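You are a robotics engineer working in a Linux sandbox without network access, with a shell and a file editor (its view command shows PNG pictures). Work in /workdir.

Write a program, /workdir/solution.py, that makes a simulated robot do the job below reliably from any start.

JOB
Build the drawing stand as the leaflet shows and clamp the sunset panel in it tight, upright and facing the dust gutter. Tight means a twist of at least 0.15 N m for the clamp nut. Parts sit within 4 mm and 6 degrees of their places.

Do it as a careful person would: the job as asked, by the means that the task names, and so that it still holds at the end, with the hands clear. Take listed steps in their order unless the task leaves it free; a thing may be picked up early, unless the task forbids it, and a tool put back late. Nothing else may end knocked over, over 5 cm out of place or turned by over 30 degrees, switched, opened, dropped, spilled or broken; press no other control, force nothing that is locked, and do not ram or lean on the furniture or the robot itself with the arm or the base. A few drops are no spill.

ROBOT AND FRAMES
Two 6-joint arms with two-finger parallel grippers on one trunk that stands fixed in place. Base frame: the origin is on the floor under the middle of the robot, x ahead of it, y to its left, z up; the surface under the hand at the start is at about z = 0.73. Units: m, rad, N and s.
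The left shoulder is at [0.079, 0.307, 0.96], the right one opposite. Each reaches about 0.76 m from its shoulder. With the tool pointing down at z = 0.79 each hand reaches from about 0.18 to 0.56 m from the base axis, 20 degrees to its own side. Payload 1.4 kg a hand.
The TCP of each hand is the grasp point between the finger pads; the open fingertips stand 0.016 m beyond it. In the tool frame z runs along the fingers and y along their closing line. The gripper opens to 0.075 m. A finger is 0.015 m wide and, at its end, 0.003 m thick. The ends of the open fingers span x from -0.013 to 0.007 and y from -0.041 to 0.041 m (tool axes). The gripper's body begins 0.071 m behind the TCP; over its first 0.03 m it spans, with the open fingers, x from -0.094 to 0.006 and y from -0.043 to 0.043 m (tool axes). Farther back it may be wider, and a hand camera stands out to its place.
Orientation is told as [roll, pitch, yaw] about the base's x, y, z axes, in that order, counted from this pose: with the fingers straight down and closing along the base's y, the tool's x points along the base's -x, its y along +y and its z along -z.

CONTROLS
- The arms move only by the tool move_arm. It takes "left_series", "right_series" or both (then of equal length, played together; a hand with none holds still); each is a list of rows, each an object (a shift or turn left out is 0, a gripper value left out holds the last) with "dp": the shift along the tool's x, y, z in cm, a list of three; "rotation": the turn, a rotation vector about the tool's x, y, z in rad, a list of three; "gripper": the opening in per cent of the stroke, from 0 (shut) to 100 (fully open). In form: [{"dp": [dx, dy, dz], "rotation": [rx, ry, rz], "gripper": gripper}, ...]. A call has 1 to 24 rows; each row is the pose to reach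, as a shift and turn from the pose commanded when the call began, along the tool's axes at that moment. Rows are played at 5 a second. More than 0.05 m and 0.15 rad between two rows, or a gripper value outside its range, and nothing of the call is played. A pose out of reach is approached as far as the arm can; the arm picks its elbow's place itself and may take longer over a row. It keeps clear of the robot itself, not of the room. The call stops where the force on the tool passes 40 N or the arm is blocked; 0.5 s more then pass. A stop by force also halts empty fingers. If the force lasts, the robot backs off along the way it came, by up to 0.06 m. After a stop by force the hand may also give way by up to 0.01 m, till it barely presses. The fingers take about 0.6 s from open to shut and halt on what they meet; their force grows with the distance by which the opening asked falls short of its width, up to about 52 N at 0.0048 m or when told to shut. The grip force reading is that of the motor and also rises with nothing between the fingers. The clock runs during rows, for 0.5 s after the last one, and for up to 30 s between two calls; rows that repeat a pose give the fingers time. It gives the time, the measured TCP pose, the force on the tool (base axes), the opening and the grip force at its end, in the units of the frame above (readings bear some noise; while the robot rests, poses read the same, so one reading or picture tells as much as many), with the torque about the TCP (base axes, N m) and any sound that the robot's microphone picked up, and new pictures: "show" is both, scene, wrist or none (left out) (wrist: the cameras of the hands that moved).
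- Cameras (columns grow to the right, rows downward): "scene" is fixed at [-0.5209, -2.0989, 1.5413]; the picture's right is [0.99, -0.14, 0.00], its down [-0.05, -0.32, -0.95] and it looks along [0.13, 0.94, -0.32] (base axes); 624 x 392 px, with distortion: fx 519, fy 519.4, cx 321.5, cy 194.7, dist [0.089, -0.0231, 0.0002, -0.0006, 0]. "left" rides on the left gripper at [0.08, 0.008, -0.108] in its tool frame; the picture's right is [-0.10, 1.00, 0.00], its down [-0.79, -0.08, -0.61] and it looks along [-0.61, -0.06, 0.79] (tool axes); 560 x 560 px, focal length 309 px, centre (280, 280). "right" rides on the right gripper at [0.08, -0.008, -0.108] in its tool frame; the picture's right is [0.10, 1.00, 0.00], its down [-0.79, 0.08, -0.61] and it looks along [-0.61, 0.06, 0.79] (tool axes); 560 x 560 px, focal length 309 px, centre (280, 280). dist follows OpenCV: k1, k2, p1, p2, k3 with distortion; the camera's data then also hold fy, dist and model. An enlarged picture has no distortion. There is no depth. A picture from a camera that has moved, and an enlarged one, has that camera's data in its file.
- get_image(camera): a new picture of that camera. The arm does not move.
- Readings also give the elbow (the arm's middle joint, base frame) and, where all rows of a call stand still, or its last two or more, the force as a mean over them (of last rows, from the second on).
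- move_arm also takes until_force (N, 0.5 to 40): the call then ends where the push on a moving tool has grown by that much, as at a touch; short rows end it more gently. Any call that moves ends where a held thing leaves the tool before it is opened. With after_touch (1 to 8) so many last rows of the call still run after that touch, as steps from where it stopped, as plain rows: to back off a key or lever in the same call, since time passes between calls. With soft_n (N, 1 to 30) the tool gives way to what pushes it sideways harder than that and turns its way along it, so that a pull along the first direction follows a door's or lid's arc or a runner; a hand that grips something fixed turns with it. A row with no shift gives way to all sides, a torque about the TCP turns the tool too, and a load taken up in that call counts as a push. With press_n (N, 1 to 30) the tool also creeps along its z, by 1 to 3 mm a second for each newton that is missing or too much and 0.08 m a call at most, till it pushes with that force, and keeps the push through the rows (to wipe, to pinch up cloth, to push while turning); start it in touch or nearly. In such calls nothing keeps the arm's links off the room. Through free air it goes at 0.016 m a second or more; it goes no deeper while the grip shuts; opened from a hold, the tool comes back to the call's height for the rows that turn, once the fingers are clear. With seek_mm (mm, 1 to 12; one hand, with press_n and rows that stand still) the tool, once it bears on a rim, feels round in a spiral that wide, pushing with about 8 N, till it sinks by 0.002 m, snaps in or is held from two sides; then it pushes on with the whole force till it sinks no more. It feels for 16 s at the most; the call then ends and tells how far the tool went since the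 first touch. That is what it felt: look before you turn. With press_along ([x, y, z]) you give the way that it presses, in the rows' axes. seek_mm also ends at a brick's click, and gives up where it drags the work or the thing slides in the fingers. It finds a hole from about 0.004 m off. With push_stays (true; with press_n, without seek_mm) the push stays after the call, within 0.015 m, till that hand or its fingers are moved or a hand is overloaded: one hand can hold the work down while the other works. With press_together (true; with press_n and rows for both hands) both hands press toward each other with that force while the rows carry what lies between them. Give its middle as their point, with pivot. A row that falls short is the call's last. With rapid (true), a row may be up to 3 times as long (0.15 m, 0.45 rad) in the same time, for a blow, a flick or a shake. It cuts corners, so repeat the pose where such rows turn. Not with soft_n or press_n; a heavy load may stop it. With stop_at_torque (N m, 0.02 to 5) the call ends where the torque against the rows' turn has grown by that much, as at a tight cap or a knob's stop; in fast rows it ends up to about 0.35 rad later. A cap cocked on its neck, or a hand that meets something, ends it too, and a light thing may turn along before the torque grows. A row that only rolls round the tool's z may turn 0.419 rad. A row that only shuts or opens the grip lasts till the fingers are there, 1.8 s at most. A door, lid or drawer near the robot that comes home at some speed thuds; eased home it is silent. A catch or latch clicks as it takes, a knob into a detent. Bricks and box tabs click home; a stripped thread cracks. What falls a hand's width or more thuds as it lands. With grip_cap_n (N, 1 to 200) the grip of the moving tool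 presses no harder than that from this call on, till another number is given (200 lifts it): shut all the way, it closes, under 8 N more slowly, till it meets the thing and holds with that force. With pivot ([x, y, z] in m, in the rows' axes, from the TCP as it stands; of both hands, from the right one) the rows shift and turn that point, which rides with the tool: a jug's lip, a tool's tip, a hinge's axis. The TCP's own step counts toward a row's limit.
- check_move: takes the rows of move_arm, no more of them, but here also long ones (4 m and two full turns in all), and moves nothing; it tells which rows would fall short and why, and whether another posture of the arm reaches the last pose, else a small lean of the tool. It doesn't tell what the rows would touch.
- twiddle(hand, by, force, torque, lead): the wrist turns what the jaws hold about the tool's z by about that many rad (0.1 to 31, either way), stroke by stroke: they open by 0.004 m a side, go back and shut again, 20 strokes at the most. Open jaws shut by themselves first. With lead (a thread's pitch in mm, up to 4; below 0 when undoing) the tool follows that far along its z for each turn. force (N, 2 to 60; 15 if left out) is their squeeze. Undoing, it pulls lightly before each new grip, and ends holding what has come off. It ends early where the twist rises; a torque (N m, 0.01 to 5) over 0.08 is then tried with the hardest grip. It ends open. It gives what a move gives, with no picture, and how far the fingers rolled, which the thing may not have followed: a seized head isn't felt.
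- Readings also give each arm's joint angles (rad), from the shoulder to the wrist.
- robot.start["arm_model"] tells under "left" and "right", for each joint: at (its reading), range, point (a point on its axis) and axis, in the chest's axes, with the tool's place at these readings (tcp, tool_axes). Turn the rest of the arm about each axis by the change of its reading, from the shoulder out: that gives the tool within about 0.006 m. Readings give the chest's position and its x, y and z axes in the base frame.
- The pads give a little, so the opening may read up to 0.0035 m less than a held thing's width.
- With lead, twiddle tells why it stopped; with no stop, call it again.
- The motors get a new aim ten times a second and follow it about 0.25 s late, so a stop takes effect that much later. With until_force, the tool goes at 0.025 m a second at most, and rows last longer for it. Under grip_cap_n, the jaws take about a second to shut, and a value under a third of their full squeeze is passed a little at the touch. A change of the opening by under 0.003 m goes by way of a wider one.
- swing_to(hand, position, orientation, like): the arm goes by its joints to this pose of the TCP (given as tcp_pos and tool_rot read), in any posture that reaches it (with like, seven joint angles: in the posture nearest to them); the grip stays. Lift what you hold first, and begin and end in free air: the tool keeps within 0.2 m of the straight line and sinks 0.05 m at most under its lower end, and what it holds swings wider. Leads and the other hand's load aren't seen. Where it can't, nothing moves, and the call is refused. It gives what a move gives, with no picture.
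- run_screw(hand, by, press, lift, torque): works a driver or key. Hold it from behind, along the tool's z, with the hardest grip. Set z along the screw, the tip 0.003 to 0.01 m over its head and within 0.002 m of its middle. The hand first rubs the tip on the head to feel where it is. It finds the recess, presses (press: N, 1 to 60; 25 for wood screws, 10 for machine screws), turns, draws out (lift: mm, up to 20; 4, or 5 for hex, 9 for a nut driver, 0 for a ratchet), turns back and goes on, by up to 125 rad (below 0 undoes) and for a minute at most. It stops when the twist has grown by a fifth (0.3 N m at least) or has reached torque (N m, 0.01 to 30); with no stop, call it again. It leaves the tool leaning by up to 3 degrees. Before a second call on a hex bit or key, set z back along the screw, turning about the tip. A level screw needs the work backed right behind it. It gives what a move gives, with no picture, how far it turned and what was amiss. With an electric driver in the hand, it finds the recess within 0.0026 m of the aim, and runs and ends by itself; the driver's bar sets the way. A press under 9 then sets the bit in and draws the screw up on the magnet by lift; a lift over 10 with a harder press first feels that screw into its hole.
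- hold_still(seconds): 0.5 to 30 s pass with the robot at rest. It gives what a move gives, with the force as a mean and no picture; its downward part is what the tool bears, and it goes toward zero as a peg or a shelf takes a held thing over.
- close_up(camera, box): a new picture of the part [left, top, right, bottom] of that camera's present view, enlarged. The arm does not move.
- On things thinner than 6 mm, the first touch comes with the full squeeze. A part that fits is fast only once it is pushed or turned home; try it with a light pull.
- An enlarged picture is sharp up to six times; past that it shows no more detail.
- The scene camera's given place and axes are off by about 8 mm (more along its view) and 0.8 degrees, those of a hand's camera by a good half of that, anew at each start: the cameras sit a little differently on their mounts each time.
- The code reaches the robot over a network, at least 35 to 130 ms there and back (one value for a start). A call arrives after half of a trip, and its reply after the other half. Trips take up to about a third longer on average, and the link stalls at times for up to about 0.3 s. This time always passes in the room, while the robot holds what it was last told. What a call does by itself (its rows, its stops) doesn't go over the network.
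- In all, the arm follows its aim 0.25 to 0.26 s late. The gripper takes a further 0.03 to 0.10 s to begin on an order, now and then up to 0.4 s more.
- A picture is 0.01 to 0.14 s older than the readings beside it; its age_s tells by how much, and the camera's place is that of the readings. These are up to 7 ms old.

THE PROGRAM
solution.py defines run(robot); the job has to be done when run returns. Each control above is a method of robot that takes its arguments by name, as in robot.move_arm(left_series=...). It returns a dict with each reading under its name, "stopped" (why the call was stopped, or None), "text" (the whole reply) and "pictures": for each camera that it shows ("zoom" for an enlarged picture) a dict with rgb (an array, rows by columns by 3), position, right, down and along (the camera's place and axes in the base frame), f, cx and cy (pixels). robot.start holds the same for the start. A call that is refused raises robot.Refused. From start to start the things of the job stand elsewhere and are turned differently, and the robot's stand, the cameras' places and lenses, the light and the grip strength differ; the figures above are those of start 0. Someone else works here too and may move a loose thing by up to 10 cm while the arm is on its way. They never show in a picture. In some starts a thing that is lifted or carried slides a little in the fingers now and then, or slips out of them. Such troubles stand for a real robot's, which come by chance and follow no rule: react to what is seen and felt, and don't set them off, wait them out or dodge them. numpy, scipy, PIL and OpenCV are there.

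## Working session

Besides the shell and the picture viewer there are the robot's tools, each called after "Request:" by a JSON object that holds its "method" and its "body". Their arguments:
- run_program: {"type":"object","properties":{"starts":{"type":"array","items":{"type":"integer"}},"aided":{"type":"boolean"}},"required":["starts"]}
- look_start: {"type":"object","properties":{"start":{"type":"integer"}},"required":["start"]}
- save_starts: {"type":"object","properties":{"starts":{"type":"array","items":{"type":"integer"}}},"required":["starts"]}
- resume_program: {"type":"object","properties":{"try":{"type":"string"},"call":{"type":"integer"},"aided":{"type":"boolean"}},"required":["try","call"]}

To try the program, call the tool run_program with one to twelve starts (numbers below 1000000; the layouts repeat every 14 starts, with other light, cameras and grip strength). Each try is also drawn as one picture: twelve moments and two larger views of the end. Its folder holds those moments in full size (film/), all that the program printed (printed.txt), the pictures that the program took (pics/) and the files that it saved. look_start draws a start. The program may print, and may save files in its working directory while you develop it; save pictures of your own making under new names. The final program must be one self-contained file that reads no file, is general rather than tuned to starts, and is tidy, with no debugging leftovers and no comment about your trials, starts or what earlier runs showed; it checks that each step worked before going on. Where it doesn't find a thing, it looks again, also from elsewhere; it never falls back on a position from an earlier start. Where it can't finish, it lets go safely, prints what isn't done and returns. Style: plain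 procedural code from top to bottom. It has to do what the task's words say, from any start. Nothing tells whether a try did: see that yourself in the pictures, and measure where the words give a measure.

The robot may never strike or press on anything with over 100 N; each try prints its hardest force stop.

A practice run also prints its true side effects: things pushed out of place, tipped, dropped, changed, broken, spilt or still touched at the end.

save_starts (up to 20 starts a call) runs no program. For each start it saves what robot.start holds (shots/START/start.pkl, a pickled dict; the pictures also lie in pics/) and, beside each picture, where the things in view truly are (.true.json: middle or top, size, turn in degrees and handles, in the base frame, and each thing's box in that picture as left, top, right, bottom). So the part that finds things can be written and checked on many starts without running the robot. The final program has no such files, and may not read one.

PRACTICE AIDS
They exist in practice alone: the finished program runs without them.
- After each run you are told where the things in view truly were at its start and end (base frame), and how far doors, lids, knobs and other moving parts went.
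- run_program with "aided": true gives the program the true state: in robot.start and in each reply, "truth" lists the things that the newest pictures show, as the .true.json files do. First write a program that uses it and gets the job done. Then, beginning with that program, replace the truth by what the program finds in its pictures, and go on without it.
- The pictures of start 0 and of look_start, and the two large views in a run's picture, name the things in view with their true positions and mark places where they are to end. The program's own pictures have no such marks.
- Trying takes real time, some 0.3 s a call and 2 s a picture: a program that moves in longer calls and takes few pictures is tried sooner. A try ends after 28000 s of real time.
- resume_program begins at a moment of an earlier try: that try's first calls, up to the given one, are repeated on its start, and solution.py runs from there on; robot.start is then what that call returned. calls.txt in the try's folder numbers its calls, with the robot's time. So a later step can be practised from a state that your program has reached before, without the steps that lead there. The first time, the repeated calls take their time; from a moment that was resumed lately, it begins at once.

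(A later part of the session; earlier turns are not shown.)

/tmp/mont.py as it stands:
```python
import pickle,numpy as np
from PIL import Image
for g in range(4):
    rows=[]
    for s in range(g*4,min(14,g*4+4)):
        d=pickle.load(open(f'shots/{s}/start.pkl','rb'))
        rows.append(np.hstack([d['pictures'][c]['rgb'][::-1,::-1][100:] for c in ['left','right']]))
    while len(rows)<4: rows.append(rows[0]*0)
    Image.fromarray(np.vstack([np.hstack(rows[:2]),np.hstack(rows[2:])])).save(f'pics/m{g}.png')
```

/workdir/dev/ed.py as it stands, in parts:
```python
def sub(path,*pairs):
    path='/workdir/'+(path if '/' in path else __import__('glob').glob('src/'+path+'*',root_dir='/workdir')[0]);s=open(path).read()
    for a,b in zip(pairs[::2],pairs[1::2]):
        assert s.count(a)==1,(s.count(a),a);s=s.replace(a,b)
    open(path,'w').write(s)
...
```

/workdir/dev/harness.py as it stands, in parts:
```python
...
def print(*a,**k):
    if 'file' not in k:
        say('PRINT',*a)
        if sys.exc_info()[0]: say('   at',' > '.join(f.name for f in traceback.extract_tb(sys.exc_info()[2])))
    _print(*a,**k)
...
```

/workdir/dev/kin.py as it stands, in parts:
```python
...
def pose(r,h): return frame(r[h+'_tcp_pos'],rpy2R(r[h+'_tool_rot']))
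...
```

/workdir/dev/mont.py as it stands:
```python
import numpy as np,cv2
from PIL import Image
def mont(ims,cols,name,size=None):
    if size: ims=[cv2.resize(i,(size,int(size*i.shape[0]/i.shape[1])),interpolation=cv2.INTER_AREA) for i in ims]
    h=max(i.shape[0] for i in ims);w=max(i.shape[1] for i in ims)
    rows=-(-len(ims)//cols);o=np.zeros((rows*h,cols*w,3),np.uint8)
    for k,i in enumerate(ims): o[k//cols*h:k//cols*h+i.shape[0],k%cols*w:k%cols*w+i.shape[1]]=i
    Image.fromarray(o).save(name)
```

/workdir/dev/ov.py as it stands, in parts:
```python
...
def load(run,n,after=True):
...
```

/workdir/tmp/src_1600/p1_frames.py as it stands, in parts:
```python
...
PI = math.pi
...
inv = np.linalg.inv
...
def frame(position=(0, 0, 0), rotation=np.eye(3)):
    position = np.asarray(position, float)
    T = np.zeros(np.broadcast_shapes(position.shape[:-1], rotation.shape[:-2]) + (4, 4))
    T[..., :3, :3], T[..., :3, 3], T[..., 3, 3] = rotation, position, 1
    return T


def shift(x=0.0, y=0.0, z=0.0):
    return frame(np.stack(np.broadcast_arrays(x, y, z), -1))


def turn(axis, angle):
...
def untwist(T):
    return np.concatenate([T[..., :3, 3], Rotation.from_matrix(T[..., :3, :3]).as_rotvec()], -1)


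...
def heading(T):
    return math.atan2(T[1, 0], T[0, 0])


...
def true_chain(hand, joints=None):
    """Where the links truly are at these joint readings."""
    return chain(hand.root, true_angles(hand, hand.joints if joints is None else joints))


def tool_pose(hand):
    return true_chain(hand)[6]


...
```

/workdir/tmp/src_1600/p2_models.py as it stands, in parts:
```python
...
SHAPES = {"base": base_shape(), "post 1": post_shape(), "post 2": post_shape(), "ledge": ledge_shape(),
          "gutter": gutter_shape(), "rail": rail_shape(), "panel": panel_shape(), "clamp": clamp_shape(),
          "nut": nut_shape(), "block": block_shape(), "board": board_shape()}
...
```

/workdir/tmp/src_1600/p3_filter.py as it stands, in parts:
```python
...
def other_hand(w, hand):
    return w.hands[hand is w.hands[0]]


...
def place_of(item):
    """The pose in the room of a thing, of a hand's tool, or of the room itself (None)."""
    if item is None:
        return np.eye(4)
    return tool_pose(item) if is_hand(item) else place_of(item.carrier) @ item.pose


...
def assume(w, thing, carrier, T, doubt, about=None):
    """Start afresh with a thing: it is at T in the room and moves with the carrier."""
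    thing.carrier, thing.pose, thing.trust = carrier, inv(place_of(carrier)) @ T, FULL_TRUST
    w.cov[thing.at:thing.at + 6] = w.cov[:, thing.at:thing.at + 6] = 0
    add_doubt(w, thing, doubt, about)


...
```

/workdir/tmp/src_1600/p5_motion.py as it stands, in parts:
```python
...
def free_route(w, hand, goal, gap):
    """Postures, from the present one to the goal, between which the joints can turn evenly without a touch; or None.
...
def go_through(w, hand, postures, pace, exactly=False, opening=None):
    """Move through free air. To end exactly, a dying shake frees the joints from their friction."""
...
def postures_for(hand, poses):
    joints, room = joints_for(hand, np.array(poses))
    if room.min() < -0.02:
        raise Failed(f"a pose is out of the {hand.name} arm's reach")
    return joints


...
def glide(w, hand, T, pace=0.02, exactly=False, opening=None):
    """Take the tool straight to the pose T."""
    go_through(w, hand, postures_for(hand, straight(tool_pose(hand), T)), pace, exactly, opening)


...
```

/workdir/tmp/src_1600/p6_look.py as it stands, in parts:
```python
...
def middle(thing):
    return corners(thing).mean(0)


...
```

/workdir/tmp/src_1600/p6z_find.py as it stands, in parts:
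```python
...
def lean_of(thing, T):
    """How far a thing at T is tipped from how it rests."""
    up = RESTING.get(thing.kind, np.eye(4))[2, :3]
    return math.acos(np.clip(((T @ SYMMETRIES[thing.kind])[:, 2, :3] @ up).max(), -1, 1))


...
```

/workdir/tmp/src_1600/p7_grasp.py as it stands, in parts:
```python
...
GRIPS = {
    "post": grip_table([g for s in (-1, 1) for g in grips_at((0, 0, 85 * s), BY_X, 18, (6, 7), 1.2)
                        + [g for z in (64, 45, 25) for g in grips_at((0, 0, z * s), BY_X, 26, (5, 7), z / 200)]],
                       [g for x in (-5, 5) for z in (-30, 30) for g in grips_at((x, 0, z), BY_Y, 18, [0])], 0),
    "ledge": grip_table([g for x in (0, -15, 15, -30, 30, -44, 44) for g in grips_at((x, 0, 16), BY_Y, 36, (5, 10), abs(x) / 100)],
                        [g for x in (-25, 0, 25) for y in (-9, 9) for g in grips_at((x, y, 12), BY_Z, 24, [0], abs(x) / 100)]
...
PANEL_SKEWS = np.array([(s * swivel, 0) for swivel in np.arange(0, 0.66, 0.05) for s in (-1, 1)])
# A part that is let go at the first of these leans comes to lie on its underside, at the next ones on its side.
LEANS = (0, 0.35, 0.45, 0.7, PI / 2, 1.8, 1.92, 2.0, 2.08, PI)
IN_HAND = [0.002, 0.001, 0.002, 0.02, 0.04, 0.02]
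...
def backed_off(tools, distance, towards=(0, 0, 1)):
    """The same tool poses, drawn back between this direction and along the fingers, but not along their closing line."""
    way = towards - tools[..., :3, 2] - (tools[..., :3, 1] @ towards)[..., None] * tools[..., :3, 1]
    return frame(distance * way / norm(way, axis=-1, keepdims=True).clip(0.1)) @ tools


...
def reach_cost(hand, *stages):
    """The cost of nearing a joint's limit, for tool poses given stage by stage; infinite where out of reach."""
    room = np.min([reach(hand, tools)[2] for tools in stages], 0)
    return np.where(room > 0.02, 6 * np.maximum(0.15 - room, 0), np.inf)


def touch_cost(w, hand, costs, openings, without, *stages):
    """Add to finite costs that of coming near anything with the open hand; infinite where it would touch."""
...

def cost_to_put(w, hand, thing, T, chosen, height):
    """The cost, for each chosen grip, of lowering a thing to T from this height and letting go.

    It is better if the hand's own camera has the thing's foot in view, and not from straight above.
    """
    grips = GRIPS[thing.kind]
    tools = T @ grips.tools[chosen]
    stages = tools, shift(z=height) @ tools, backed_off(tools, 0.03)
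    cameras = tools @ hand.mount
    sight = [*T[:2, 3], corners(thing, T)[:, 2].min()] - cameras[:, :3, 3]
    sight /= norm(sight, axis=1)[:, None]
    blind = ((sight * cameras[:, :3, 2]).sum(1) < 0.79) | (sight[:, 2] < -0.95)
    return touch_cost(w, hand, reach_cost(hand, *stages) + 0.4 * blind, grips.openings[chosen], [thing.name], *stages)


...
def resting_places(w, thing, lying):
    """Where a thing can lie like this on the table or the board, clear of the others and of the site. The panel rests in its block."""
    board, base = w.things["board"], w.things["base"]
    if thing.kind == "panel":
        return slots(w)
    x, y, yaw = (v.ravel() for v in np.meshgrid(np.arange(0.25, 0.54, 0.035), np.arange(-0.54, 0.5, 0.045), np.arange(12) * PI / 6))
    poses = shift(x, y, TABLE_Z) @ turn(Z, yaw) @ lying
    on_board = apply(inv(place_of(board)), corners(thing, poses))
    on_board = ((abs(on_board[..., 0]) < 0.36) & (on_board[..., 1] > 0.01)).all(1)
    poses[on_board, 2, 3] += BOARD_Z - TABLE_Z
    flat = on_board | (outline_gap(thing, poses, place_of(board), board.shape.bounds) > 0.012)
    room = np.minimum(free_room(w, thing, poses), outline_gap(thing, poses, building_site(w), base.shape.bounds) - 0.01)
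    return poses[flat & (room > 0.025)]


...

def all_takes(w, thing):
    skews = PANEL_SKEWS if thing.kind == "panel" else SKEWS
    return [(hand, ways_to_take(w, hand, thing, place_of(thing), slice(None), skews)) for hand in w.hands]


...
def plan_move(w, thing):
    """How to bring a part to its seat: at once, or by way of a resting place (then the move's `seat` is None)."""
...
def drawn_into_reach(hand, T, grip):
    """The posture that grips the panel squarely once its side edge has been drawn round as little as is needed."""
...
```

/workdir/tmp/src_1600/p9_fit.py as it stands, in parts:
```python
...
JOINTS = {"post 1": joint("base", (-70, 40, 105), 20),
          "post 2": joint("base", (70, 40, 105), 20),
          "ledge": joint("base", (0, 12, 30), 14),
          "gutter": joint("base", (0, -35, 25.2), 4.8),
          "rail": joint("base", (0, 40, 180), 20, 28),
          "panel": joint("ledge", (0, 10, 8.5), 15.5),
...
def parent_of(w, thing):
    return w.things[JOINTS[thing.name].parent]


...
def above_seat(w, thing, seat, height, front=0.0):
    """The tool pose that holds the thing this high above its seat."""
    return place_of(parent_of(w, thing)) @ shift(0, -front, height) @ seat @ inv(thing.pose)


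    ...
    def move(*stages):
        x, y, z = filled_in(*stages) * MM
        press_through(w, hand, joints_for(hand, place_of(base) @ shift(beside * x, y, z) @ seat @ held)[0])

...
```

```bash
cd /workdir; cat dev/harness.py; echo ------; cat dev/e1.py; echo ------; cat dev/e6.py; echo -----; cat dev/ed.py; echo -----; cat dev/t_sur.py; echo ----; cat dev/ov.py; ls dev
```

```text
# ======== DEV HARNESS
import pickle,time,os,traceback,sys
from PIL import Image
cv2.setNumThreads(1)
np.set_printoptions(precision=1,suppress=True,linewidth=200)
DEV=SimpleNamespace(n=0,log=None,truth={},t0=time.time(),w=None,cap=3000)
def say(*a):
    if DEV.log is None: DEV.log=open('dev.txt','w')
    print('%d'%DEV.n,*a,file=DEV.log,flush=True)
class Proxy:
    def __init__(s,robot): s.r=robot;s.start=robot.start;s.Refused=robot.Refused
    def __getattr__(s,name):
        def call(**k):
            DEV.n+=1
            if time.time()-DEV.t0>DEV.cap: raise TimeoutError('dev cap')
            r=getattr(s.r,name)(**k)
            for t in r.get('truth') or []: DEV.truth[t['name']]=t
            if name in('move_arm','twiddle','hold_still'):
                hs=[h for h in('left','right') if h+'_series' in k or k.get('hand')==h]
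                extra=[l for l in r['text'].split('\n') if not l.startswith(('left_','right_','chest','time_s','left joints','right joints'))]
                say(' mv',*['%s%d p%s F%s M%s w%.1f g%.0f'%(h[0],len(k.get(h+'_series',[])),np.array(r[h+'_tcp_pos'])*1e3,np.array(r[h+'_force']),r[h+'_moment'],r[h+'_grip_width']*1e3,r[h+'_gripper_force']) for h in hs],{a:b for a,b in k.items() if 'series' not in a} or '',r['stopped'] or '',' | '.join(extra)[:300])
            return r
        return call
def overlay(w,view,z=2):
    im=cv2.resize(view.picture['rgb'],None,fx=z,fy=z,interpolation=cv2.INTER_CUBIC)
    for t in known(w):
        T=as_seen(w,view.hand,t)[0];P,A=visible_edges(view,t.shape,T,sight_blockers(w,view.hand,t))
        for a in project(view,apply(T,P)): cv2.circle(im,tuple((((a+.5)*z-.5)*16).astype(int)),16,(0,0,255) if t.carrier is None else (0,255,0),-1,cv2.LINE_AA,4)
    return im
def dump(w):
    return pickle.dumps({k:v for k,v in vars(w).items() if k not in('robot','reading')})
_follow=follow_things
def follow_things(w,view,*a,**k):
    before=dump(w)
    fits=_follow(w,view,*a,**k)
    say('LOOK',view.hand.name[0],'f%.0f'%view.f,*['%s%s %d,%d/%.0f/%d'%('' if f.good else '!',n.replace(' ',''),100*f.share,100*f.support,f.surprise,f.count) for n,f in fits.items()])
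    os.makedirs('ov',exist_ok=True)
    pickle.dump((before,dump(w),view.hand.name,{**{k:v for k,v in view.picture.items() if k!='rgb'},'sum':view.picture['rgb'][::40,::40].sum()}),open('ov/%03d.pkl'%DEV.n,'wb'))
    return fits
def checkpoint(w,tag):
    pickle.dump((dump(w),w.robot.start,DEV.n),open('ck_%s.pkl'%tag.replace(' ',''),'wb'));say('CHECKPOINT',tag,'real %.0fs'%(time.time()-DEV.t0))
def restore(robot,path):
    d,start,DEV.n=pickle.load(open(path,'rb'));w=SimpleNamespace(**pickle.loads(d));w.reading=robot.start;w.robot=Proxy(robot);w.robot.start=start
    for t in w.things.values():
        t.shape=SHAPES[t.name];vars(t).setdefault('fell',False)
        if not hasattr(t,'moves'): t.moves=[SimpleNamespace(hand=w.hands[n=='right'],grip=g,seat=t.seat) for n,g in t.grips_tried]
    return w
def off(w,t): return untwist(inv(place_of(parent_of(w,t))@seat_of(w,t))@place_of(t))*1e3
def start_no(): return int(__import__('re').search(r'start(\d+)',os.getcwd()).group(1))
_print=print
def print(*a,**k):
    if 'file' not in k:
        say('PRINT',*a)
        if sys.exc_info()[0]: say('   at',' > '.join(f.name for f in traceback.extract_tb(sys.exc_info()[2])))
    _print(*a,**k)
_next=next_move
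def next_move(w):
    checkpoint(w,'%d'%DEV.n);say('STEP',[p.name for p in loose_parts(w)][:1],*['%s %.1f'%(t.name,t.trust) for t in w.things.values() if t.trust<.3]);return _next(w)
_find=find
def find(w,t,v,least):
    r=_find(w,t,v,least);say('FIND',t.name,'least %.2f'%least,r and '%.2f'%r,is_known(t) and (place_of(t)[:3,3]*1e3,round(math.degrees(heading(place_of(t))))));return r
_take=take
def take(w,t,m):
    g=GRIPS[t.kind];say('TAKE',t.name,m.hand.name,untwist(g.tools[m.grip]@DOWN)*1e3,'skew %.2f'%norm(untwist(inv(place_of(t)@g.tools[m.grip])@m.tool)[3:]),'cost %.1f'%m.cost,m.seat is not None or m.goal[:3,3]*1e3)
    r=_take(w,t,m);say('in hand',r and untwist(t.pose@g.tools[m.grip])*1e3);return r
_carry=carry_base
def carry_base(w,c):
    say('CARRY',c.way[0,:3,3]*1e3,c.way[-1,:3,3]*1e3,'cost %.1f'%c.cost);_carry(w,c);say('carried',untwist(inv(c.way[-1])@w.things['base'].pose)*1e3)
_route=free_route
def free_route(w,hand,goal,gap):
    t0=time.time();r=_route(w,hand,goal,gap)
    if r is None or len(r)>3 or held_by(w,hand): say(' route',gap,r is not None and (true_chain(hand,r)[6][:,2,3]*1e3).astype(int),'%.1fs'%(time.time()-t0))
    return r
_enter=enter
def enter(w,t,seat):
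    _enter(w,t,seat);say('lowered',seat_miss(w,t,seat).ravel()*1e3)
_laj=look_at_joint
def look_at_joint(w,t):
    _laj(w,t);s=t.moves[-1].seat;say('home' if has_entered(w,t,s) else 'stuck',seat_miss(w,t,s).ravel()*1e3)
_cs=check_seat
def check_seat(w,t):
    try: _cs(w,t)
    finally: say('released',t.sits,seat_miss(w,t,seat_of(w,t)).ravel()*1e3)
_tn=turn_nut
def turn_nut(w,h,f):
    r=_tn(w,h,f);say('stroke','0 %.2f h %.1f'%(r,nut_height(w)*1e3));return r
def truth(*names):
    b=DEV.truth.get('stand base')
    for n in names:
        t=DEV.truth.get(n)
        if t and b: say('TRUTH',n,(turn(Z,-math.radians(b['yaw']))[:3,:3]@(np.array(t['centre'])-b['centre']))*1e3,'yaw',t['yaw']-b['yaw'],'tilt',t['tilt'],t['foot_top_z'],'base',b['centre'],b['yaw'])
def resume_from(robot,path):
    global new_world
    w=restore(robot,path);new_world=lambda r:w
    return w
real_run=run
def run(robot):
    try: experiment(robot)
    except Exception: say(traceback.format_exc());_print(traceback.format_exc()[-600:])
    say('END real %.0fs cpu %.0f'%(time.time()-DEV.t0,time.process_time()))
------
def experiment(robot): real_run(Proxy(robot))
------
TN={'base':'stand base','rail':'head rail','ledge':'grooved ledge','gutter':'dust gutter','clamp':'panel clamp','nut':'clamp nut','post 1':'stand post','post 2':'stand post','panel':'sunset panel'}
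def show(w,t):
    tt=DEV.truth.get(TN[t.name]);say('EST',t.name,middle(t)*1e3,'lean %.2f'%lean_of(t,place_of(t)),'x',place_of(t)[:3,0],'z',place_of(t)[:3,2],'trust %.1f'%t.trust,'TRUE',tt and {k:tt[k] for k in('centre','yaw','tilt','foot_top_z')})
def experiment(robot):
    w=new_world(Proxy(robot));survey(w);s=start_no()
    if s in(1,3,4):
        G0=dict(GRIPS);G1=dict(ledge=grip_table(grips_at((0,0,16),BY_Y,36,[5]),grips_at((0,0,17),BY_Y,36,[0])),gutter=grip_table(grips_at((0,0,14),BY_Y,34,[5]),grips_at((0,0,15),BY_Y,34,[0])),post=grip_table(grips_at((0,0,0),BY_X,26,[5]),grips_at((0,4,0),BY_X,26,[0])+grips_at((0,-4,0),BY_X,26,[0])))
        for name,ang in {1:[('ledge',1.17),('post 1',1.12)],3:[('gutter',1.3),('post 1',1.12)],4:[('ledge',1.17)]}[s]:
            t=w.things[name]
            try:
                GRIPS.update(G1);tk=all_takes(w,t);nf=np.full((2,len(GRIPS[t.kind].costs)),np.inf)
                m=min([plan_stop(w,t,tk,shift(z=dz)@ly,t.pose,nf) for dz in(0,) for ly in tipped(t,ang)],key=lambda m:m.cost)
                if not np.isfinite(m.cost): m=min([plan_stop(w,t,tk,shift(z=.004)@ly,t.pose,nf) for ly in tipped(t,ang)],key=lambda m:m.cost);m.goal=shift(z=-.003)@m.goal
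                take(w,t,m);put_down(w,t,m.goal);GRIPS.update(G0);t.moves.clear()
                if s==4:
                    survey(w);show(w,t);tk=all_takes(w,t);nf=np.full((2,len(GRIPS[t.kind].costs)),np.inf)
                    m=min([plan_stop(w,t,tk,ly,t.pose,nf) for ly in tipped(t,PI-.4)],key=lambda m:m.cost);t.fell=False;take(w,t,m);put_down(w,t,m.goal)
                for k in range(4):
                    attempt(survey,w);show(w,t)
                    if not has_tumbled(t) or k==3 or t.trust<0: break
                    for _ in range(2):
                        m=plan_aside(w,t);say('LEAN',lean_of(t,m.goal))
                        if take(w,t,m): put_down(w,t,m.goal);break
            except (Failed,AttributeError) as e: print('FAILED',e);attempt(empty_hands,w)
            if time.time()-DEV.t0>900: break
        return
    while not on_site(w): attempt(place_base,w)
    L,P=w.things['ledge'],w.things['panel']
    while L.carrier is None: add_part(w,L)
    check_seat(w,L);m=plan_move(w,P);take(w,P,m);h=m.hand
    for cap in (6,3,2,1.2):
        glide(w,h,shift(z=.012)@tool_pose(h),.01) if cap==6 else 0
    travel(w,h,postures_for(h,above_seat(w,P,m.seat,.09,.03)))
    for cap in (20,14,10,7,5,3):
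        for c in (cap,200): take_reading(w,w.robot.move_arm(**{h.name+'_series':[{'gripper':0}]*2},grip_cap_n=c))
        st=snapshot(w);loosen(w,P);look_from_afar(w,other_hand(w,h),P);d=droop(P);say('DROOP',cap,d);show(w,P)
        if d>.15: break
    P.pose=dict(st[1][[i for i,x in enumerate(st[1]) if x[0] is P][0]][1])['pose']
    for k in range(3):
        ok=attempt(add_part,w,P);show(w,P)
        if ok: break
        say('DROOP',droop(P))
    check_seat(w,P);show(w,P)
-----
def sub(path,*pairs):
    path='/workdir/'+(path if '/' in path else __import__('glob').glob('src/'+path+'*',root_dir='/workdir')[0]);s=open(path).read()
    for a,b in zip(pairs[::2],pairs[1::2]):
        assert s.count(a)==1,(s.count(a),a);s=s.replace(a,b)
    open(path,'w').write(s)
def fn(path,name,new):
    import re
    path='/workdir/'+(path if '/' in path else __import__('glob').glob('src/'+path+'*',root_dir='/workdir')[0]);s=open(path).read()
    m=re.search(r'^def %s\(.*?(?=\n\n\n|\Z)'%name,s,re.S|re.M);assert m,name
    open(path,'w').write(s[:m.start()]+new.strip('\n')+s[m.end()+(0 if new.strip() else 3):])
-----
# t_sur.py RUN first last : replay a survey
from ov import *
import os
run=sys.argv[1];d=glob.glob('/workdir/runs/%s*'%run)[0]
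ns=[n for n in sorted(int(os.path.basename(f)[:-4]) for f in glob.glob(d+'/ov/*')) if int(sys.argv[2])<=n<=int(sys.argv[3])]
w=load(run,ns[0],False)[0];w.random=np.random.default_rng(int(sys.argv[4]) if len(sys.argv)>4 else 0)
import common
def la(w,spread):
    for n in ns:
        w2,v=load(run,n,False);v.hand=w.hands[v.hand.name=='right'];recall(w,v.postures)
        for h,h2 in zip(w.hands,w2.hands): h.width=h2.width
        if not v.hand.sees_fingers: v.hand.sees_fingers=follow_fingers(w,v)
        v.weights={n:min(witness(w.things[n],f),f.good) for n,f in follow_things(w,v).items()};yield v
    common.look_around=lambda *a:sys.exit('second round')
common.look_around=la
def fd(w,t,v,least):
    t0=time.time();r=find(w,t,v,least);print('FIND',t.name,'least %.2f'%least,r and '%.2f'%r,is_known(t) and (place_of(t)[:3,3]*1e3,place_of(t)[:3,0],place_of(t)[:3,2]),'%.0fs'%(time.time()-t0));return r
common.find=fd
def ev(w,t,views):
    r=evidence(w,t,views)
    if os.environ.get('V') and r[0]>float(os.environ['V']): print('  ',r,place_of(t)[:3,3]*1e3,place_of(t)[:3,0],place_of(t)[:3,2])
    return r
common.evidence=ev
survey(w)
----
# ov.py RUN n1 n2 ... [-c cols] [-s size] [-raw]: overlays of pictures
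from common import *
from PIL import Image
exec(open('/workdir/dev/harness.py').read().split('def overlay')[1].split('def dump')[0].join(['def overlay','']))
def load(run,n,after=True):
    d=glob.glob('/workdir/runs/%s*'%run)[0]
    b,a,h,p=pickle.load(open(d+'/ov/%03d.pkl'%n,'rb'));w=SimpleNamespace(**pickle.loads(a if after else b))
    for t in w.things.values():
        t.shape=SHAPES[t.name];vars(t).setdefault('fell',t.trust<-.4)
        if not hasattr(t,'moves'): t.moves=[SimpleNamespace(hand=w.hands[n=='right'],grip=g,seat=None) for n,g in getattr(t,'grips_tried',[])]
    w.robot=SimpleNamespace(start={'pictures':{k:dict(f=309,cx=280,cy=280,rgb=np.zeros((560,560,3))) for k in('left','right')}})
    fs=[f for f in glob.glob(d+'/pics/*.json') if np.allclose(json.load(open(f)).get('position',0),p['position'],atol=2e-4) and abs(json.load(open(f))['f']-p['f'])<.2]
    p['rgb']=np.array(Image.open([f for f in sorted(fs) if np.array(Image.open(f.replace('.json','.png')).convert('RGB'))[::40,::40].sum()==p.get('sum')][0].replace('.json','.png')).convert('RGB'))
    return w,new_view(w,w.hands[h=='right'],p)
if __name__=='__main__':
    a=sys.argv[2:];o={'-c':2,'-s':800}
    raw='-raw' in a
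    if raw:a.remove('-raw')
    for k in o:
        if k in a: i=a.index(k);o[k]=int(a[i+1]);del a[i:i+2]
    ims=[]
    for n in a:
        w,v=load(sys.argv[1],int(n));im=cv2.resize(v.picture['rgb'],None,fx=2,fy=2,interpolation=cv2.INTER_CUBIC) if raw else overlay(w,v)
        cv2.putText(im,n,(10,40),0,1.3,(255,0,0),3);ims.append(im)
    mont(ims,o['-c'],'/workdir/tmp/a.png',o['-s'])
c1.py
c2.py
c3.py
c4.py
c5.py
c6.py
cal2.py
common.py
crop.py
e1.py
e2.py
e3.py
e4.py
e5.py
e6.py
ed.py
harness.py
kin.py
lg.py
lib0.py
lim.py
maps.py
models0.py
mont.py
ov.py
pm.py
seats.py
st.py
t1.py
t_abs.py
t_alike.py
t_board.py
t_carry.py
t_col.py
t_col2.py
t_find.py
t_gamma.py
t_gut.py
t_l2.py
t_lo.py
t_off.py
t_pan2.py
t_panel.py
t_park.py
t_plan.py
t_plan3.py
t_rel.py
t_res.py
t_see.py
t_seq.py
t_sur.py
t_sv.py
t_sv2.py
t_tmp.py
t_track.py
t_tum.py
t_w.py
t_way.py
vis0.py
x.py
y.py
```

```bash
cd /workdir; cp -r src tmp/src_1740; cat dev/common.py; grep -n "STEP.*panel" runs/056*/dev.txt runs/055*/dev.txt| cut -c1-90; cat > dev/t_pp.py <<'E'
from common import *
import pickle,re
def world(run,step='panel'):
    d=glob.glob('/workdir/runs/%s*'%run)[0]
    n=re.search(r"^(\d+) STEP \['%s'\]"%step,open(d+'/dev.txt').read(),re.M).group(1)
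    s,start,_=pickle.load(open(d+'/ck_%s.pkl'%n,'rb'));w=SimpleNamespace(**pickle.loads(s));w.robot=SimpleNamespace(start=start)
    for t in w.things.values(): t.shape=SHAPES[t.name]
    return w
if __name__=='__main__':
  for run in ['056_start68','056_start69','056_start70','056_start71','056_start72','056_start73','056_start74','056_start79','055_start62']:
    w=world(run);P=w.things['panel'];g=GRIPS['panel'];goal=place_of(parent_of(w,P))@JOINTS['panel'].seat
    print(run,'panel',place_of(P)[:3,3]*1e3,'base',w.things['base'].pose[:3,3]*1e3,'board',w.things['board'].pose[:3,3]*1e3)
    if run[-2:] in('68','62'):
      for h in w.hands:
        c=cost_to_put(w,h,P,goal,g.fitting,JOINTS['panel'].hover);T=g.tools[np.isfinite(c)]
        print(h.name,len(T),sorted({(int(np.sign(t[0,3])),int(t[1,1]),round(math.degrees(math.asin(t[2,2])))) for t in T}))
    m=plan_move(w,P);h=m.hand;o=other_hand(w,h);o.joints=np.array([0.35*o.side,-0.35,0.2,1.25,0,0])
    h.joints=drawn_into_reach(h,place_of(P),g.tools[m.grip]);h.width=.005;assume(w,P,h,tool_pose(h)@inv(g.tools[m.grip]),IN_HAND)
    h.joints=postures_for(h,shift(z=.035)@tool_pose(h))
    for gap in(.015,.01,.005):
        r=free_route(w,h,postures_for(h,above_seat(w,P,m.seat,JOINTS['panel'].hover,.04)),gap)
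        if r is not None: break
    print(h.name,gap,*['%s y%d l%d'%((T[:3,3]*1e3).astype(int),math.degrees(heading(T)),math.degrees(lean_of(P,T))) for T in true_chain(h,r)[6]@P.pose])
E
cd dev; OMP_NUM_THREADS=1 python t_pp.py
```

```text
import glob,pickle,sys,time,json,copy
import numpy as np
np.set_printoptions(precision=2,suppress=True,linewidth=170)
for f in sorted(glob.glob('/workdir/src/[pq][0-9]*.py')): exec(compile(open(f).read(),f,'exec'))
from mont import mont
def true_pose(t):
    n=t['name'];c=np.array(t['centre']);yaw=np.radians(t['yaw'])
    if n=='stand post': return frame(c)@turn(Z,yaw)@turn(X,PI/2)
    T=frame(c)@turn(Z,yaw)@shift(z=-t['size'][2]/2)
    if n=='drawing board': T=T@shift(y=-.245);T[2,3]=.73
    return T
NAMES={'stand base':'base','head rail':'rail','grooved ledge':'ledge','dust gutter':'gutter','sunset panel':'panel','panel clamp':'clamp','clamp nut':'nut','slotted block':'block','drawing board':'board'}
def truth_poses(truth):
    out={};k=1
    for t in truth:
        if t['name']=='stand post': out['post %d'%k]=true_pose(t);k+=1
        elif t['name'] in NAMES: out[NAMES[t['name']]]=true_pose(t)
    P=out['panel'].copy()
    P[2,3]=.739;out.setdefault('block',P@shift(y=-.002));P=P.copy();P[2,3]=.73;out.setdefault('board',P@shift(-.2,.023-.245))
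    return out
def old_survey(s):
    return pickle.load(open(glob.glob('/workdir/runs/01[01]_start%d/log.pkl'%s)[0],'rb'))
def overlay(w,view,z=2,things=None,box=None):
    im=cv2.resize(view.picture['rgb'],None,fx=z,fy=z,interpolation=cv2.INTER_CUBIC)
    for t in things or known(w):
        T=as_seen(w,view.hand,t)[0];P,A=visible_edges(view,t.shape,T,sight_blockers(w,view.hand,t))
        for a in project(view,apply(T,P)): cv2.circle(im,tuple((((a+.5)*z-.5)*16).astype(int)),14,(0,0,255),-1,cv2.LINE_AA,4)
    if box is not None: im=im[max(0,box[1]*z):box[3]*z,max(0,box[0]*z):box[2]*z]
    return im
def ck(run,tag):
    d,start,n=pickle.load(open(glob.glob('/workdir/runs/%s*'%run)[0]+'/ck_%s.pkl'%tag,'rb'));w=SimpleNamespace(**pickle.loads(d));w.robot=SimpleNamespace(start=start)
    if run<'042': old(w)
    for t in w.things.values():
        t.shape=SHAPES[t.name];vars(t).setdefault('fell',False)
        if not hasattr(t,'moves'): t.moves=[SimpleNamespace(hand=w.hands[n=='right'],grip=g,seat=t.seat) for n,g in t.grips_tried]
    return w
def old(w):
    d=np.mean([TRIM@h.zero-(h.root-h.shoulder@ROOT_OFFSET)[:3,3] for h in w.hands],0)*[1,1,0]
    for h in w.hands: h.root=frame(d-TRIM@h.zero)@h.root
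    for t in w.things.values(): t.moves=[];t.fell=False
    for t in known(w):
        if t.carrier is None: t.pose=frame(d)@t.pose
def world(s):
    w=pickle.load(open('/workdir/tmp/w%d.pkl'%s,'rb'));old(w)
    for t in w.things.values(): t.shape=SHAPES[t.name]
    w.robot=SimpleNamespace(start={'pictures':{k:dict(f=309,cx=280,cy=280,rgb=np.zeros((560,560,3))) for k in('left','right')}})
    return w
def built(w,upto):
    T=w.things;T['base'].pose=building_site(w)
    for n in JOINTS:
        if n==upto: break
        T[n].carrier=parent_of(w,T[n]);T[n].pose=JOINTS[n].seat
    return w
runs/056_start68/dev.txt:2:0 STEP ['post 1'] base 0.0 post 1 0.0 post 2 0.0 ledge 0.0 gutt
runs/056_start68/dev.txt:269:209 STEP ['ledge'] panel -0.3
runs/056_start68/dev.txt:467:370 STEP ['panel']
runs/056_start68/dev.txt:517:412 STEP ['panel'] block 0.2
runs/056_start69/dev.txt:2:0 STEP ['post 1'] base 0.0 post 1 0.0 post 2 0.0 ledge 0.0 gutt
runs/056_start69/dev.txt:384:304 STEP ['panel']
runs/056_start69/dev.txt:439:351 STEP ['panel'] block 0.1
runs/056_start70/dev.txt:2:0 STEP ['post 1'] base 0.0 post 1 0.0 post 2 0.0 ledge 0.0 gutt
runs/056_start70/dev.txt:310:236 STEP ['panel']
runs/056_start70/dev.txt:372:289 STEP ['panel'] block 0.3
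runs/056_start70/dev.txt:436:340 STEP ['clamp'] panel 0.2 block 0.3
runs/056_start71/dev.txt:2:0 STEP ['post 1'] base 0.0 post 1 0.0 post 2 0.0 ledge 0.0 gutt
runs/056_start71/dev.txt:460:361 STEP ['panel']
runs/056_start71/dev.txt:508:402 STEP ['panel'] block -0.0
runs/056_start71/dev.txt:540:429 STEP ['panel']
runs/056_start72/dev.txt:2:0 STEP ['post 1'] base 0.0 post 1 0.0 post 2 0.0 ledge 0.0 gutt
runs/056_start72/dev.txt:505:407 STEP ['panel']
runs/056_start72/dev.txt:553:447 STEP ['panel'] block 0.3
runs/056_start73/dev.txt:2:0 STEP ['post 1'] base 0.0 post 1 0.0 post 2 0.0 ledge 0.0 gutt
runs/056_start73/dev.txt:391:310 STEP ['panel']
runs/056_start73/dev.txt:441:353 STEP ['panel']
runs/056_start74/dev.txt:2:0 STEP ['post 1'] base 0.0 post 1 0.0 post 2 0.0 ledge 0.0 gutt
runs/056_start74/dev.txt:258:203 STEP ['ledge'] panel 0.2 nut -0.4
runs/056_start74/dev.txt:382:302 STEP ['panel']
runs/056_start74/dev.txt:430:343 STEP ['panel']
runs/056_start79/dev.txt:2:0 STEP ['post 1'] base 0.0 post 1 0.0 post 2 0.0 ledge 0.0 gutt
runs/056_start79/dev.txt:378:302 STEP ['panel']
runs/056_start79/dev.txt:450:364 STEP ['panel'] block -0.3
runs/056_start79/dev.txt:480:391 STEP ['panel']
runs/055_start57/dev.txt:2:0 STEP ['post 1'] base 0.0 post 1 0.0 post 2 0.0 ledge 0.0 gutt
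runs/055_start57/dev.txt:321:248 STEP ['panel']
runs/055_start57/dev.txt:370:289 STEP ['panel']
runs/055_start58/dev.txt:2:0 STEP ['post 1'] base 0.0 post 1 0.0 post 2 0.0 ledge 0.0 gutt
runs/055_start58/dev.txt:392:312 STEP ['panel']
runs/055_start58/dev.txt:441:353 STEP ['panel']
runs/055_start60/dev.txt:2:0 STEP ['post 1'] base 0.0 post 1 0.0 post 2 0.0 ledge 0.0 gutt
runs/055_start60/dev.txt:486:388 STEP ['panel']
runs/055_start60/dev.txt:532:421 STEP ['panel']
runs/055_start60/dev.txt:559:440 STEP ['panel']
runs/055_start60/dev.txt:596:471 STEP ['panel']
runs/055_start62/dev.txt:2:0 STEP ['post 1'] base 0.0 post 1 0.0 post 2 0.0 ledge 0.0 gutt
runs/055_start62/dev.txt:355:277 STEP ['panel']
runs/055_start62/dev.txt:411:325 STEP ['panel'] block 0.2
runs/055_start63/dev.txt:2:0 STEP ['post 1'] base 0.0 post 1 0.0 post 2 0.0 ledge 0.0 gutt
runs/055_start63/dev.txt:408:324 STEP ['panel']
runs/055_start63/dev.txt:469:376 STEP ['panel']
runs/055_start65/dev.txt:2:0 STEP ['post 1'] base 0.0 post 1 0.0 post 2 0.0 ledge 0.0 gutt
runs/055_start65/dev.txt:329:206 STEP ['post 1'] post 2 0.0 ledge 0.0 gutter 0.0 rail 0.0 
runs/055_start65/dev.txt:339:210 STEP ['post 1'] post 2 0.0 ledge 0.0 gutter 0.0 rail 0.0 
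runs/055_start65/dev.txt:349:214 STEP ['post 1'] post 2 0.0 ledge 0.0 gutter 0.0 rail 0.0 
runs/055_start66/dev.txt:2:0 STEP ['post 1'] base 0.0 post 1 0.0 post 2 0.0 ledge 0.0 gutt
runs/055_start66/dev.txt:379:294 STEP ['panel']
runs/055_start66/dev.txt:441:346 STEP ['panel']
runs/055_start67/dev.txt:2:0 STEP ['post 1'] base 0.0 post 1 0.0 post 2 0.0 ledge 0.0 gutt
runs/055_start67/dev.txt:299:226 STEP ['panel']
runs/055_start67/dev.txt:360:280 STEP ['panel']
056_start68 panel [ 653.86 -226.62  746.85] base [ 327.41 -102.21  731.61] board [434.52 -26.45 730.72]
left 11 [(-1, 1, -20), (-1, 1, -15), (-1, 1, -10), (-1, 1, -5)]
right 56 [(1, 1, -65), (1, 1, -60), (1, 1, -55), (1, 1, -50), (1, 1, -45), (1, 1, -40), (1, 1, -35), (1, 1, -30), (1, 1, -25), (1, 1, -20), (1, 1, -15), (1, 1, -10), (1, 1, -5)]
right 0.015 [ 628 -222  781] y-107 l2 [ 287  -65 1003] y-90 l13 [ 309 -102  805] y-89 l0
056_start69 panel [ 670.75 -141.16  747.3 ] base [ 327.4  -100.6   731.13] board [447.3   55.61 730.65]
left 0.015 [ 654 -142  782] y-78 l1 [ 310 -117  987] y-92 l10 [ 299 -102  855] y-89 l9 [ 309 -100  805] y-89 l0
056_start70 panel [ 654.82 -224.46  747.56] base [ 324.8  -100.88  731.37] board [434.65 -25.15 730.36]
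right 0.015 [ 626 -219  782] y-109 l1 [ 345 -133 1063] y-98 l17 [ 274 -112  891] y-90 l6 [ 307 -100  805] y-90 l0
056_start71 panel [ 605.54 -174.84  747.2 ] base [312.9  -98.47 731.07] board [386.2   26.53 730.29]
left 0.015 [ 597 -175  782] y-85 l1 [ 484  -85 1012] y-86 l15 [ 237 -144  978] y-103 l21 [ 233 -173  854] y-97 l3 [295 -98 805] y-90 l0
056_start72 panel [ 607.06 -135.31  746.55] base [313.24 -98.24 731.66] board [386.42  64.6  730.58]
right 0.015 [ 596 -134  781] y-96 l2 [ 294 -101  995] y-91 l1 [ 281 -116  845] y-84 l15 [295 -97 805] y-90 l0
056_start73 panel [ 654.11 -125.4   747.01] base [ 321.48 -101.16  731.5 ] board [435.51  75.21 730.45]
left 0.015 [ 640 -126  781] y-81 l2 [ 311    0 1022] y-88 l1 [316 -68 935] y-88 l0 [ 303 -101  805] y-88 l0
056_start74 panel [ 602.14 -180.34  747.22] base [ 310.19 -100.22  731.17] board [374.41  10.56 730.74]
left 0.015 [ 602 -180  782] y-87 l2 [ 323 -172  984] y-77 l17 [261 -86 882] y-83 l24 [ 300 -106  856] y-88 l0 [ 292 -100  805] y-88 l0
056_start79 panel [ 651.82 -136.11  747.01] base [ 325.55 -102.09  731.54] board [430.51  63.34 730.38]
right 0.015 [ 633 -134  781] y-101 l1 [337 -94 984] y-100 l5 [ 306 -114  938] y-88 l6 [ 307 -102  805] y-88 l0
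055_start62 panel [ 569.47 -290.47  747.44] base [ 288.16 -103.41  730.82] board [360.4  -78.19 730.49]
left 9 [(-1, 1, -20), (-1, 1, -15), (-1, 1, -10)]
right 56 [(1, -1, -20), (1, 1, -65), (1, 1, -60), (1, 1, -55), (1, 1, -50), (1, 1, -45), (1, 1, -40), (1, 1, -35), (1, 1, -30), (1, 1, -25), (1, 1, -20), (1, 1, -15), (1, 1, -10)]
right 0.015 [ 559 -289  782] y-99 l1 [271 -89 993] y-93 l0 [ 272 -102  865] y-93 l0 [ 270 -102  804] y-93 l0
```

```bash
cd /workdir/dev; python - <<'E'
from ed import *
sub('p7','''# A part that is let go at the first''','''# Ways to reach under the side edge of a fallen panel: the fingers' slant to it, how far under it a tip passes, the opening.
SCOOPS = ((0.1, 0.009, 0.026), (0.25, 0.008, 0.04), (0.4, 0.009, 0.034), (0.38, 0.0045, 0.055), (0.38, 0.003, 0.055),
          (0.55, 0.01, 0.036), (0.5, 0.004, 0.055))
# A part that is let go at the first''',
'''def cost_to_put(''','''def is_toppled(thing):
    return thing.kind == "panel" and lean_of(thing, place_of(thing)) > 0.15


def scoop_stages(T, grips, tools):
    """From tool poses beside a toppled panel: those with a finger under its edge, and those with that edge raised into the grip."""
    end, slant = np.sign(grips[..., 0, 3]), untwist(inv(T) @ tools @ inv(grips))[..., 5]
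    return T @ shift(-0.026 * end) @ inv(T) @ tools, T @ shift(-0.09 * end) @ turn(Z, slant) @ shift(0.09 * end) @ grips


def ways_to_scoop(w, hand, T, chosen):
    """For each chosen grip on a panel that lies or leans at T: the least cost of getting it, the first tool pose, the opening."""
    grips, own_costs = GRIPS["panel"].tools[chosen], GRIPS["panel"].costs[chosen]
    end, up = np.sign(grips[:, 0, 3]), np.sign(T[2, 1])
    ways = SimpleNamespace(costs=np.full(len(grips), np.inf), tools=grips.copy(), openings=np.zeros(len(grips)))
    for rank, (slant, under, opening) in enumerate(SCOOPS):
        tips = shift(0.102 * end, -up * (0.003 + under), (grips @ shift(z=0.016))[:, 2, 3]) @ turn(Z, slant * end * up)
        tools = T @ tips @ frame(rotation=grips[:, :3, :3]) @ shift(0, up * grips[:, 1, 1] * opening / 2, -0.016)
        stages = backed_off(tools, 0.05), tools, *scoop_stages(T, grips, tools)
        costs = own_costs + 0.3 * rank + reach_cost(hand, *stages)
        costs[(costs > ways.costs) | (grips[:, 0, 2] * end > -0.7)] = np.inf
        costs = touch_cost(w, hand, costs, np.full(len(grips), opening), ["panel"], *stages)
        better = costs < ways.costs
        ways.costs[better], ways.tools[better], ways.openings[better] = costs[better], tools[better], opening
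    return ways


def cost_to_put(''',
'''def all_takes(w, thing):
''','''def all_takes(w, thing):
    if is_toppled(thing):
        return [(hand, ways_to_scoop(w, hand, place_of(thing), slice(None))) for hand in w.hands]
''',
'''    if thing.kind == "panel":
        go_through(w, hand, [drawn_into''','''    if is_toppled(thing):
        for tool, opening in zip(scoop_stages(place_of(thing), grips.tools[move.grip], place_of(thing) @ aim), (move.opening, 0.02)):
            glide(w, hand, shift(z=-0.001) @ tool, 0.004, True, opening)
    elif thing.kind == "panel":
        go_through(w, hand, [drawn_into''')
E
cat > t_sc.py <<'E'
from t_pp import *
from t_pp import world
rng=np.random.default_rng(0)
def landings(w):
    B,K=w.things['base'].pose,w.things['block'].pose;back=B[0,3]+.05;front=K[0,3]-.035
    def at(x,y,lean,z=0): return shift(x,y,w.things['board'].pose[2,3]+.009+z+.003*abs(math.sin(lean)))@turn(Z,-PI/2+rng.normal(0,.08))@turn(X,lean)
    for d in(.06,.11,.15): yield 'stand%.2f'%d,at(back+d,rng.uniform(K[1,3]/2-.05,-.06),math.asin(d/.166))
    for d in(.06,.11,.15): yield 'block%.2f'%d,at(front-d,rng.uniform(K[1,3],K[1,3]+.08),-PI/2+math.atan2(.028,d))
    yield 'ontop',at(front-.03,K[1,3]+.02,-PI/2,.028)
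if __name__=='__main__':
  for run in ['056_start68','056_start69','056_start71','056_start72','055_start62']:
    w=world(run);P=w.things['panel'];g=GRIPS['panel'];goal=place_of(parent_of(w,P))@JOINTS['panel'].seat
    fin=[cost_to_put(w,h,P,goal,g.fitting,JOINTS['panel'].hover) for h in w.hands]
    for name,T in landings(w):
        P.pose=T;t0=time.time();out=[]
        for (h,ways),f in zip(all_takes(w,P),fin):
            ok=np.isfinite(ways.costs);sets={}
            for t in g.tools[ok]: sets.setdefault((int(np.sign(t[0,3])),int(t[1,1])),[]).append(round(math.degrees(math.asin(t[2,2]))))
            out.append('%s %.1f %s'%(h.name[0],(ways.costs+f).min(),{k:(min(v),max(v)) for k,v in sets.items()}))
        print(run[-2:],name,(middle(P)*1e3).astype(int),*out)
E
OMP_NUM_THREADS=1 python t_sc.py
```

```text
68 stand0.06 [407 -97 816] l 0.3 {(-1, -1): (-45, -5), (-1, 1): (-35, -5)} r 0.0 {(1, 1): (-45, -15)}
68 stand0.11 [ 433 -159  802] l 1.0 {(-1, -1): (-25, 5), (-1, 1): (-15, 0)} r 0.0 {(1, 1): (-45, -20)}
68 stand0.15 [453 -81 777] l 0.3 {(-1, -1): (-45, 5), (-1, 1): (-40, -5)} r 0.3 {(1, 1): (-45, -5)}
68 block0.06 [ 633 -172  776] l inf {(-1, 1): (0, 30)} r inf {(1, -1): (20, 30)}
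68 block0.11 [ 588 -191  762] l inf {(-1, 1): (10, 40)} r inf {(1, -1): (5, 40)}
68 block0.15 [ 549 -161  757] l 1.3 {(-1, 1): (-5, 40)} r inf {(1, -1): (5, 45)}
68 ontop [ 669 -222  770] l inf {(-1, -1): (30, 45)} r inf {(1, -1): (25, 25)}
69 stand0.06 [ 408 -115  816] l 0.3 {(-1, -1): (-45, -5), (-1, 1): (-25, -5)} r 0.0 {(1, 1): (-45, -10), (1, -1): (-35, -35)}
69 stand0.11 [ 433 -107  802] l 0.3 {(-1, -1): (-45, 0), (-1, 1): (-30, -5)} r 0.0 {(1, 1): (-45, -10)}
69 stand0.15 [453 -90 777] l 0.3 {(-1, -1): (-45, 5), (-1, 1): (-35, -5)} r 0.3 {(1, 1): (-45, -5)}
69 block0.06 [ 650 -108  776] l inf {(-1, 1): (5, 30)} r inf {(1, -1): (10, 30)}
69 block0.11 [ 605 -135  762] l inf {(-1, 1): (5, 40)} r inf {(1, -1): (5, 40)}
69 block0.15 [566 -83 757] l 1.1 {(-1, 1): (-10, 45)} r inf {(1, -1): (5, 45)}
69 ontop [ 688 -120  770] l inf {(-1, -1): (20, 45), (-1, 1): (25, 45)} r inf {}
71 stand0.06 [393 -58 816] l 0.3 {(-1, -1): (-45, -10), (-1, 1): (-45, -10)} r 0.3 {(1, 1): (-45, -10)}
71 stand0.11 [418 -85 802] l 0.3 {(-1, -1): (-45, 0), (-1, 1): (-40, -5)} r 0.0 {(1, 1): (-45, -15)}
71 stand0.15 [439 -82 776] l 0.3 {(-1, -1): (-45, 5), (-1, 1): (-40, -10)} r 0.3 {(1, 1): (-45, -5)}
71 block0.06 [ 584 -160  776] l 1.9 {(-1, 1): (-5, 30)} r inf {(1, -1): (15, 30)}
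71 block0.11 [ 539 -130  762] l 0.7 {(-1, 1): (-10, 40)} r inf {(1, -1): (5, 35)}
71 block0.15 [ 500 -136  757] l 0.9 {(-1, 1): (-15, 20)} r inf {(1, -1): (-5, 40)}
71 ontop [ 622 -149  770] l inf {(-1, -1): (15, 45), (-1, 1): (15, 45)} r inf {}
72 stand0.06 [393 -94 816] l 0.3 {(-1, -1): (-45, -5), (-1, 1): (-35, -5)} r 0.0 {(1, 1): (-45, -10)}
72 stand0.11 [ 419 -104  802] l 0.3 {(-1, -1): (-45, 5), (-1, 1): (-20, 5)} r 0.0 {(1, 1): (-45, -15)}
72 stand0.15 [439 -99 777] l 0.3 {(-1, -1): (-45, 5), (-1, 1): (-30, -5)} r 0.3 {(1, 1): (-45, -5)}
72 block0.06 [585 -55 776] l 0.4 {(-1, 1): (-15, 30)} r inf {(1, -1): (5, 30)}
72 block0.11 [540 -74 762] l 0.4 {(-1, 1): (-20, 30)} r inf {(1, -1): (5, 35)}
72 block0.15 [502 -66 757] l 0.9 {(-1, 1): (-15, 40)} r inf {(1, -1): (-10, 25)}
72 ontop [ 623 -123  770] l inf {(-1, -1): (30, 45), (-1, 1): (35, 45)} r inf {}
62 stand0.06 [368 -78 816] l 0.3 {(-1, -1): (-45, 0), (-1, 1): (-40, 0)} r 0.0 {(1, 1): (-45, -10)}
62 stand0.11 [ 394 -151  802] l 1.8 {(-1, -1): (-20, 5), (-1, 1): (-10, 5)} r 0.0 {(1, 1): (-45, -15)}
62 stand0.15 [ 414 -138  777] l 0.3 {(-1, -1): (-45, 10), (-1, 1): (-10, 10)} r 0.3 {(1, 1): (-45, -10)}
62 block0.06 [ 548 -275  776] l inf {(-1, 1): (0, 30)} r inf {(-1, 1): (30, 30), (1, -1): (15, 30)}
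62 block0.11 [ 503 -265  762] l inf {(-1, 1): (-5, 35)} r inf {(-1, 1): (35, 40), (1, -1): (5, 40)}
62 block0.15 [ 464 -286  757] l 0.9 {(-1, 1): (-10, 10)} r inf {(1, -1): (10, 45)}
62 ontop [ 586 -268  770] l inf {(-1, -1): (5, 30), (-1, 1): (15, 45)} r inf {(-1, 1): (30, 45)}
```

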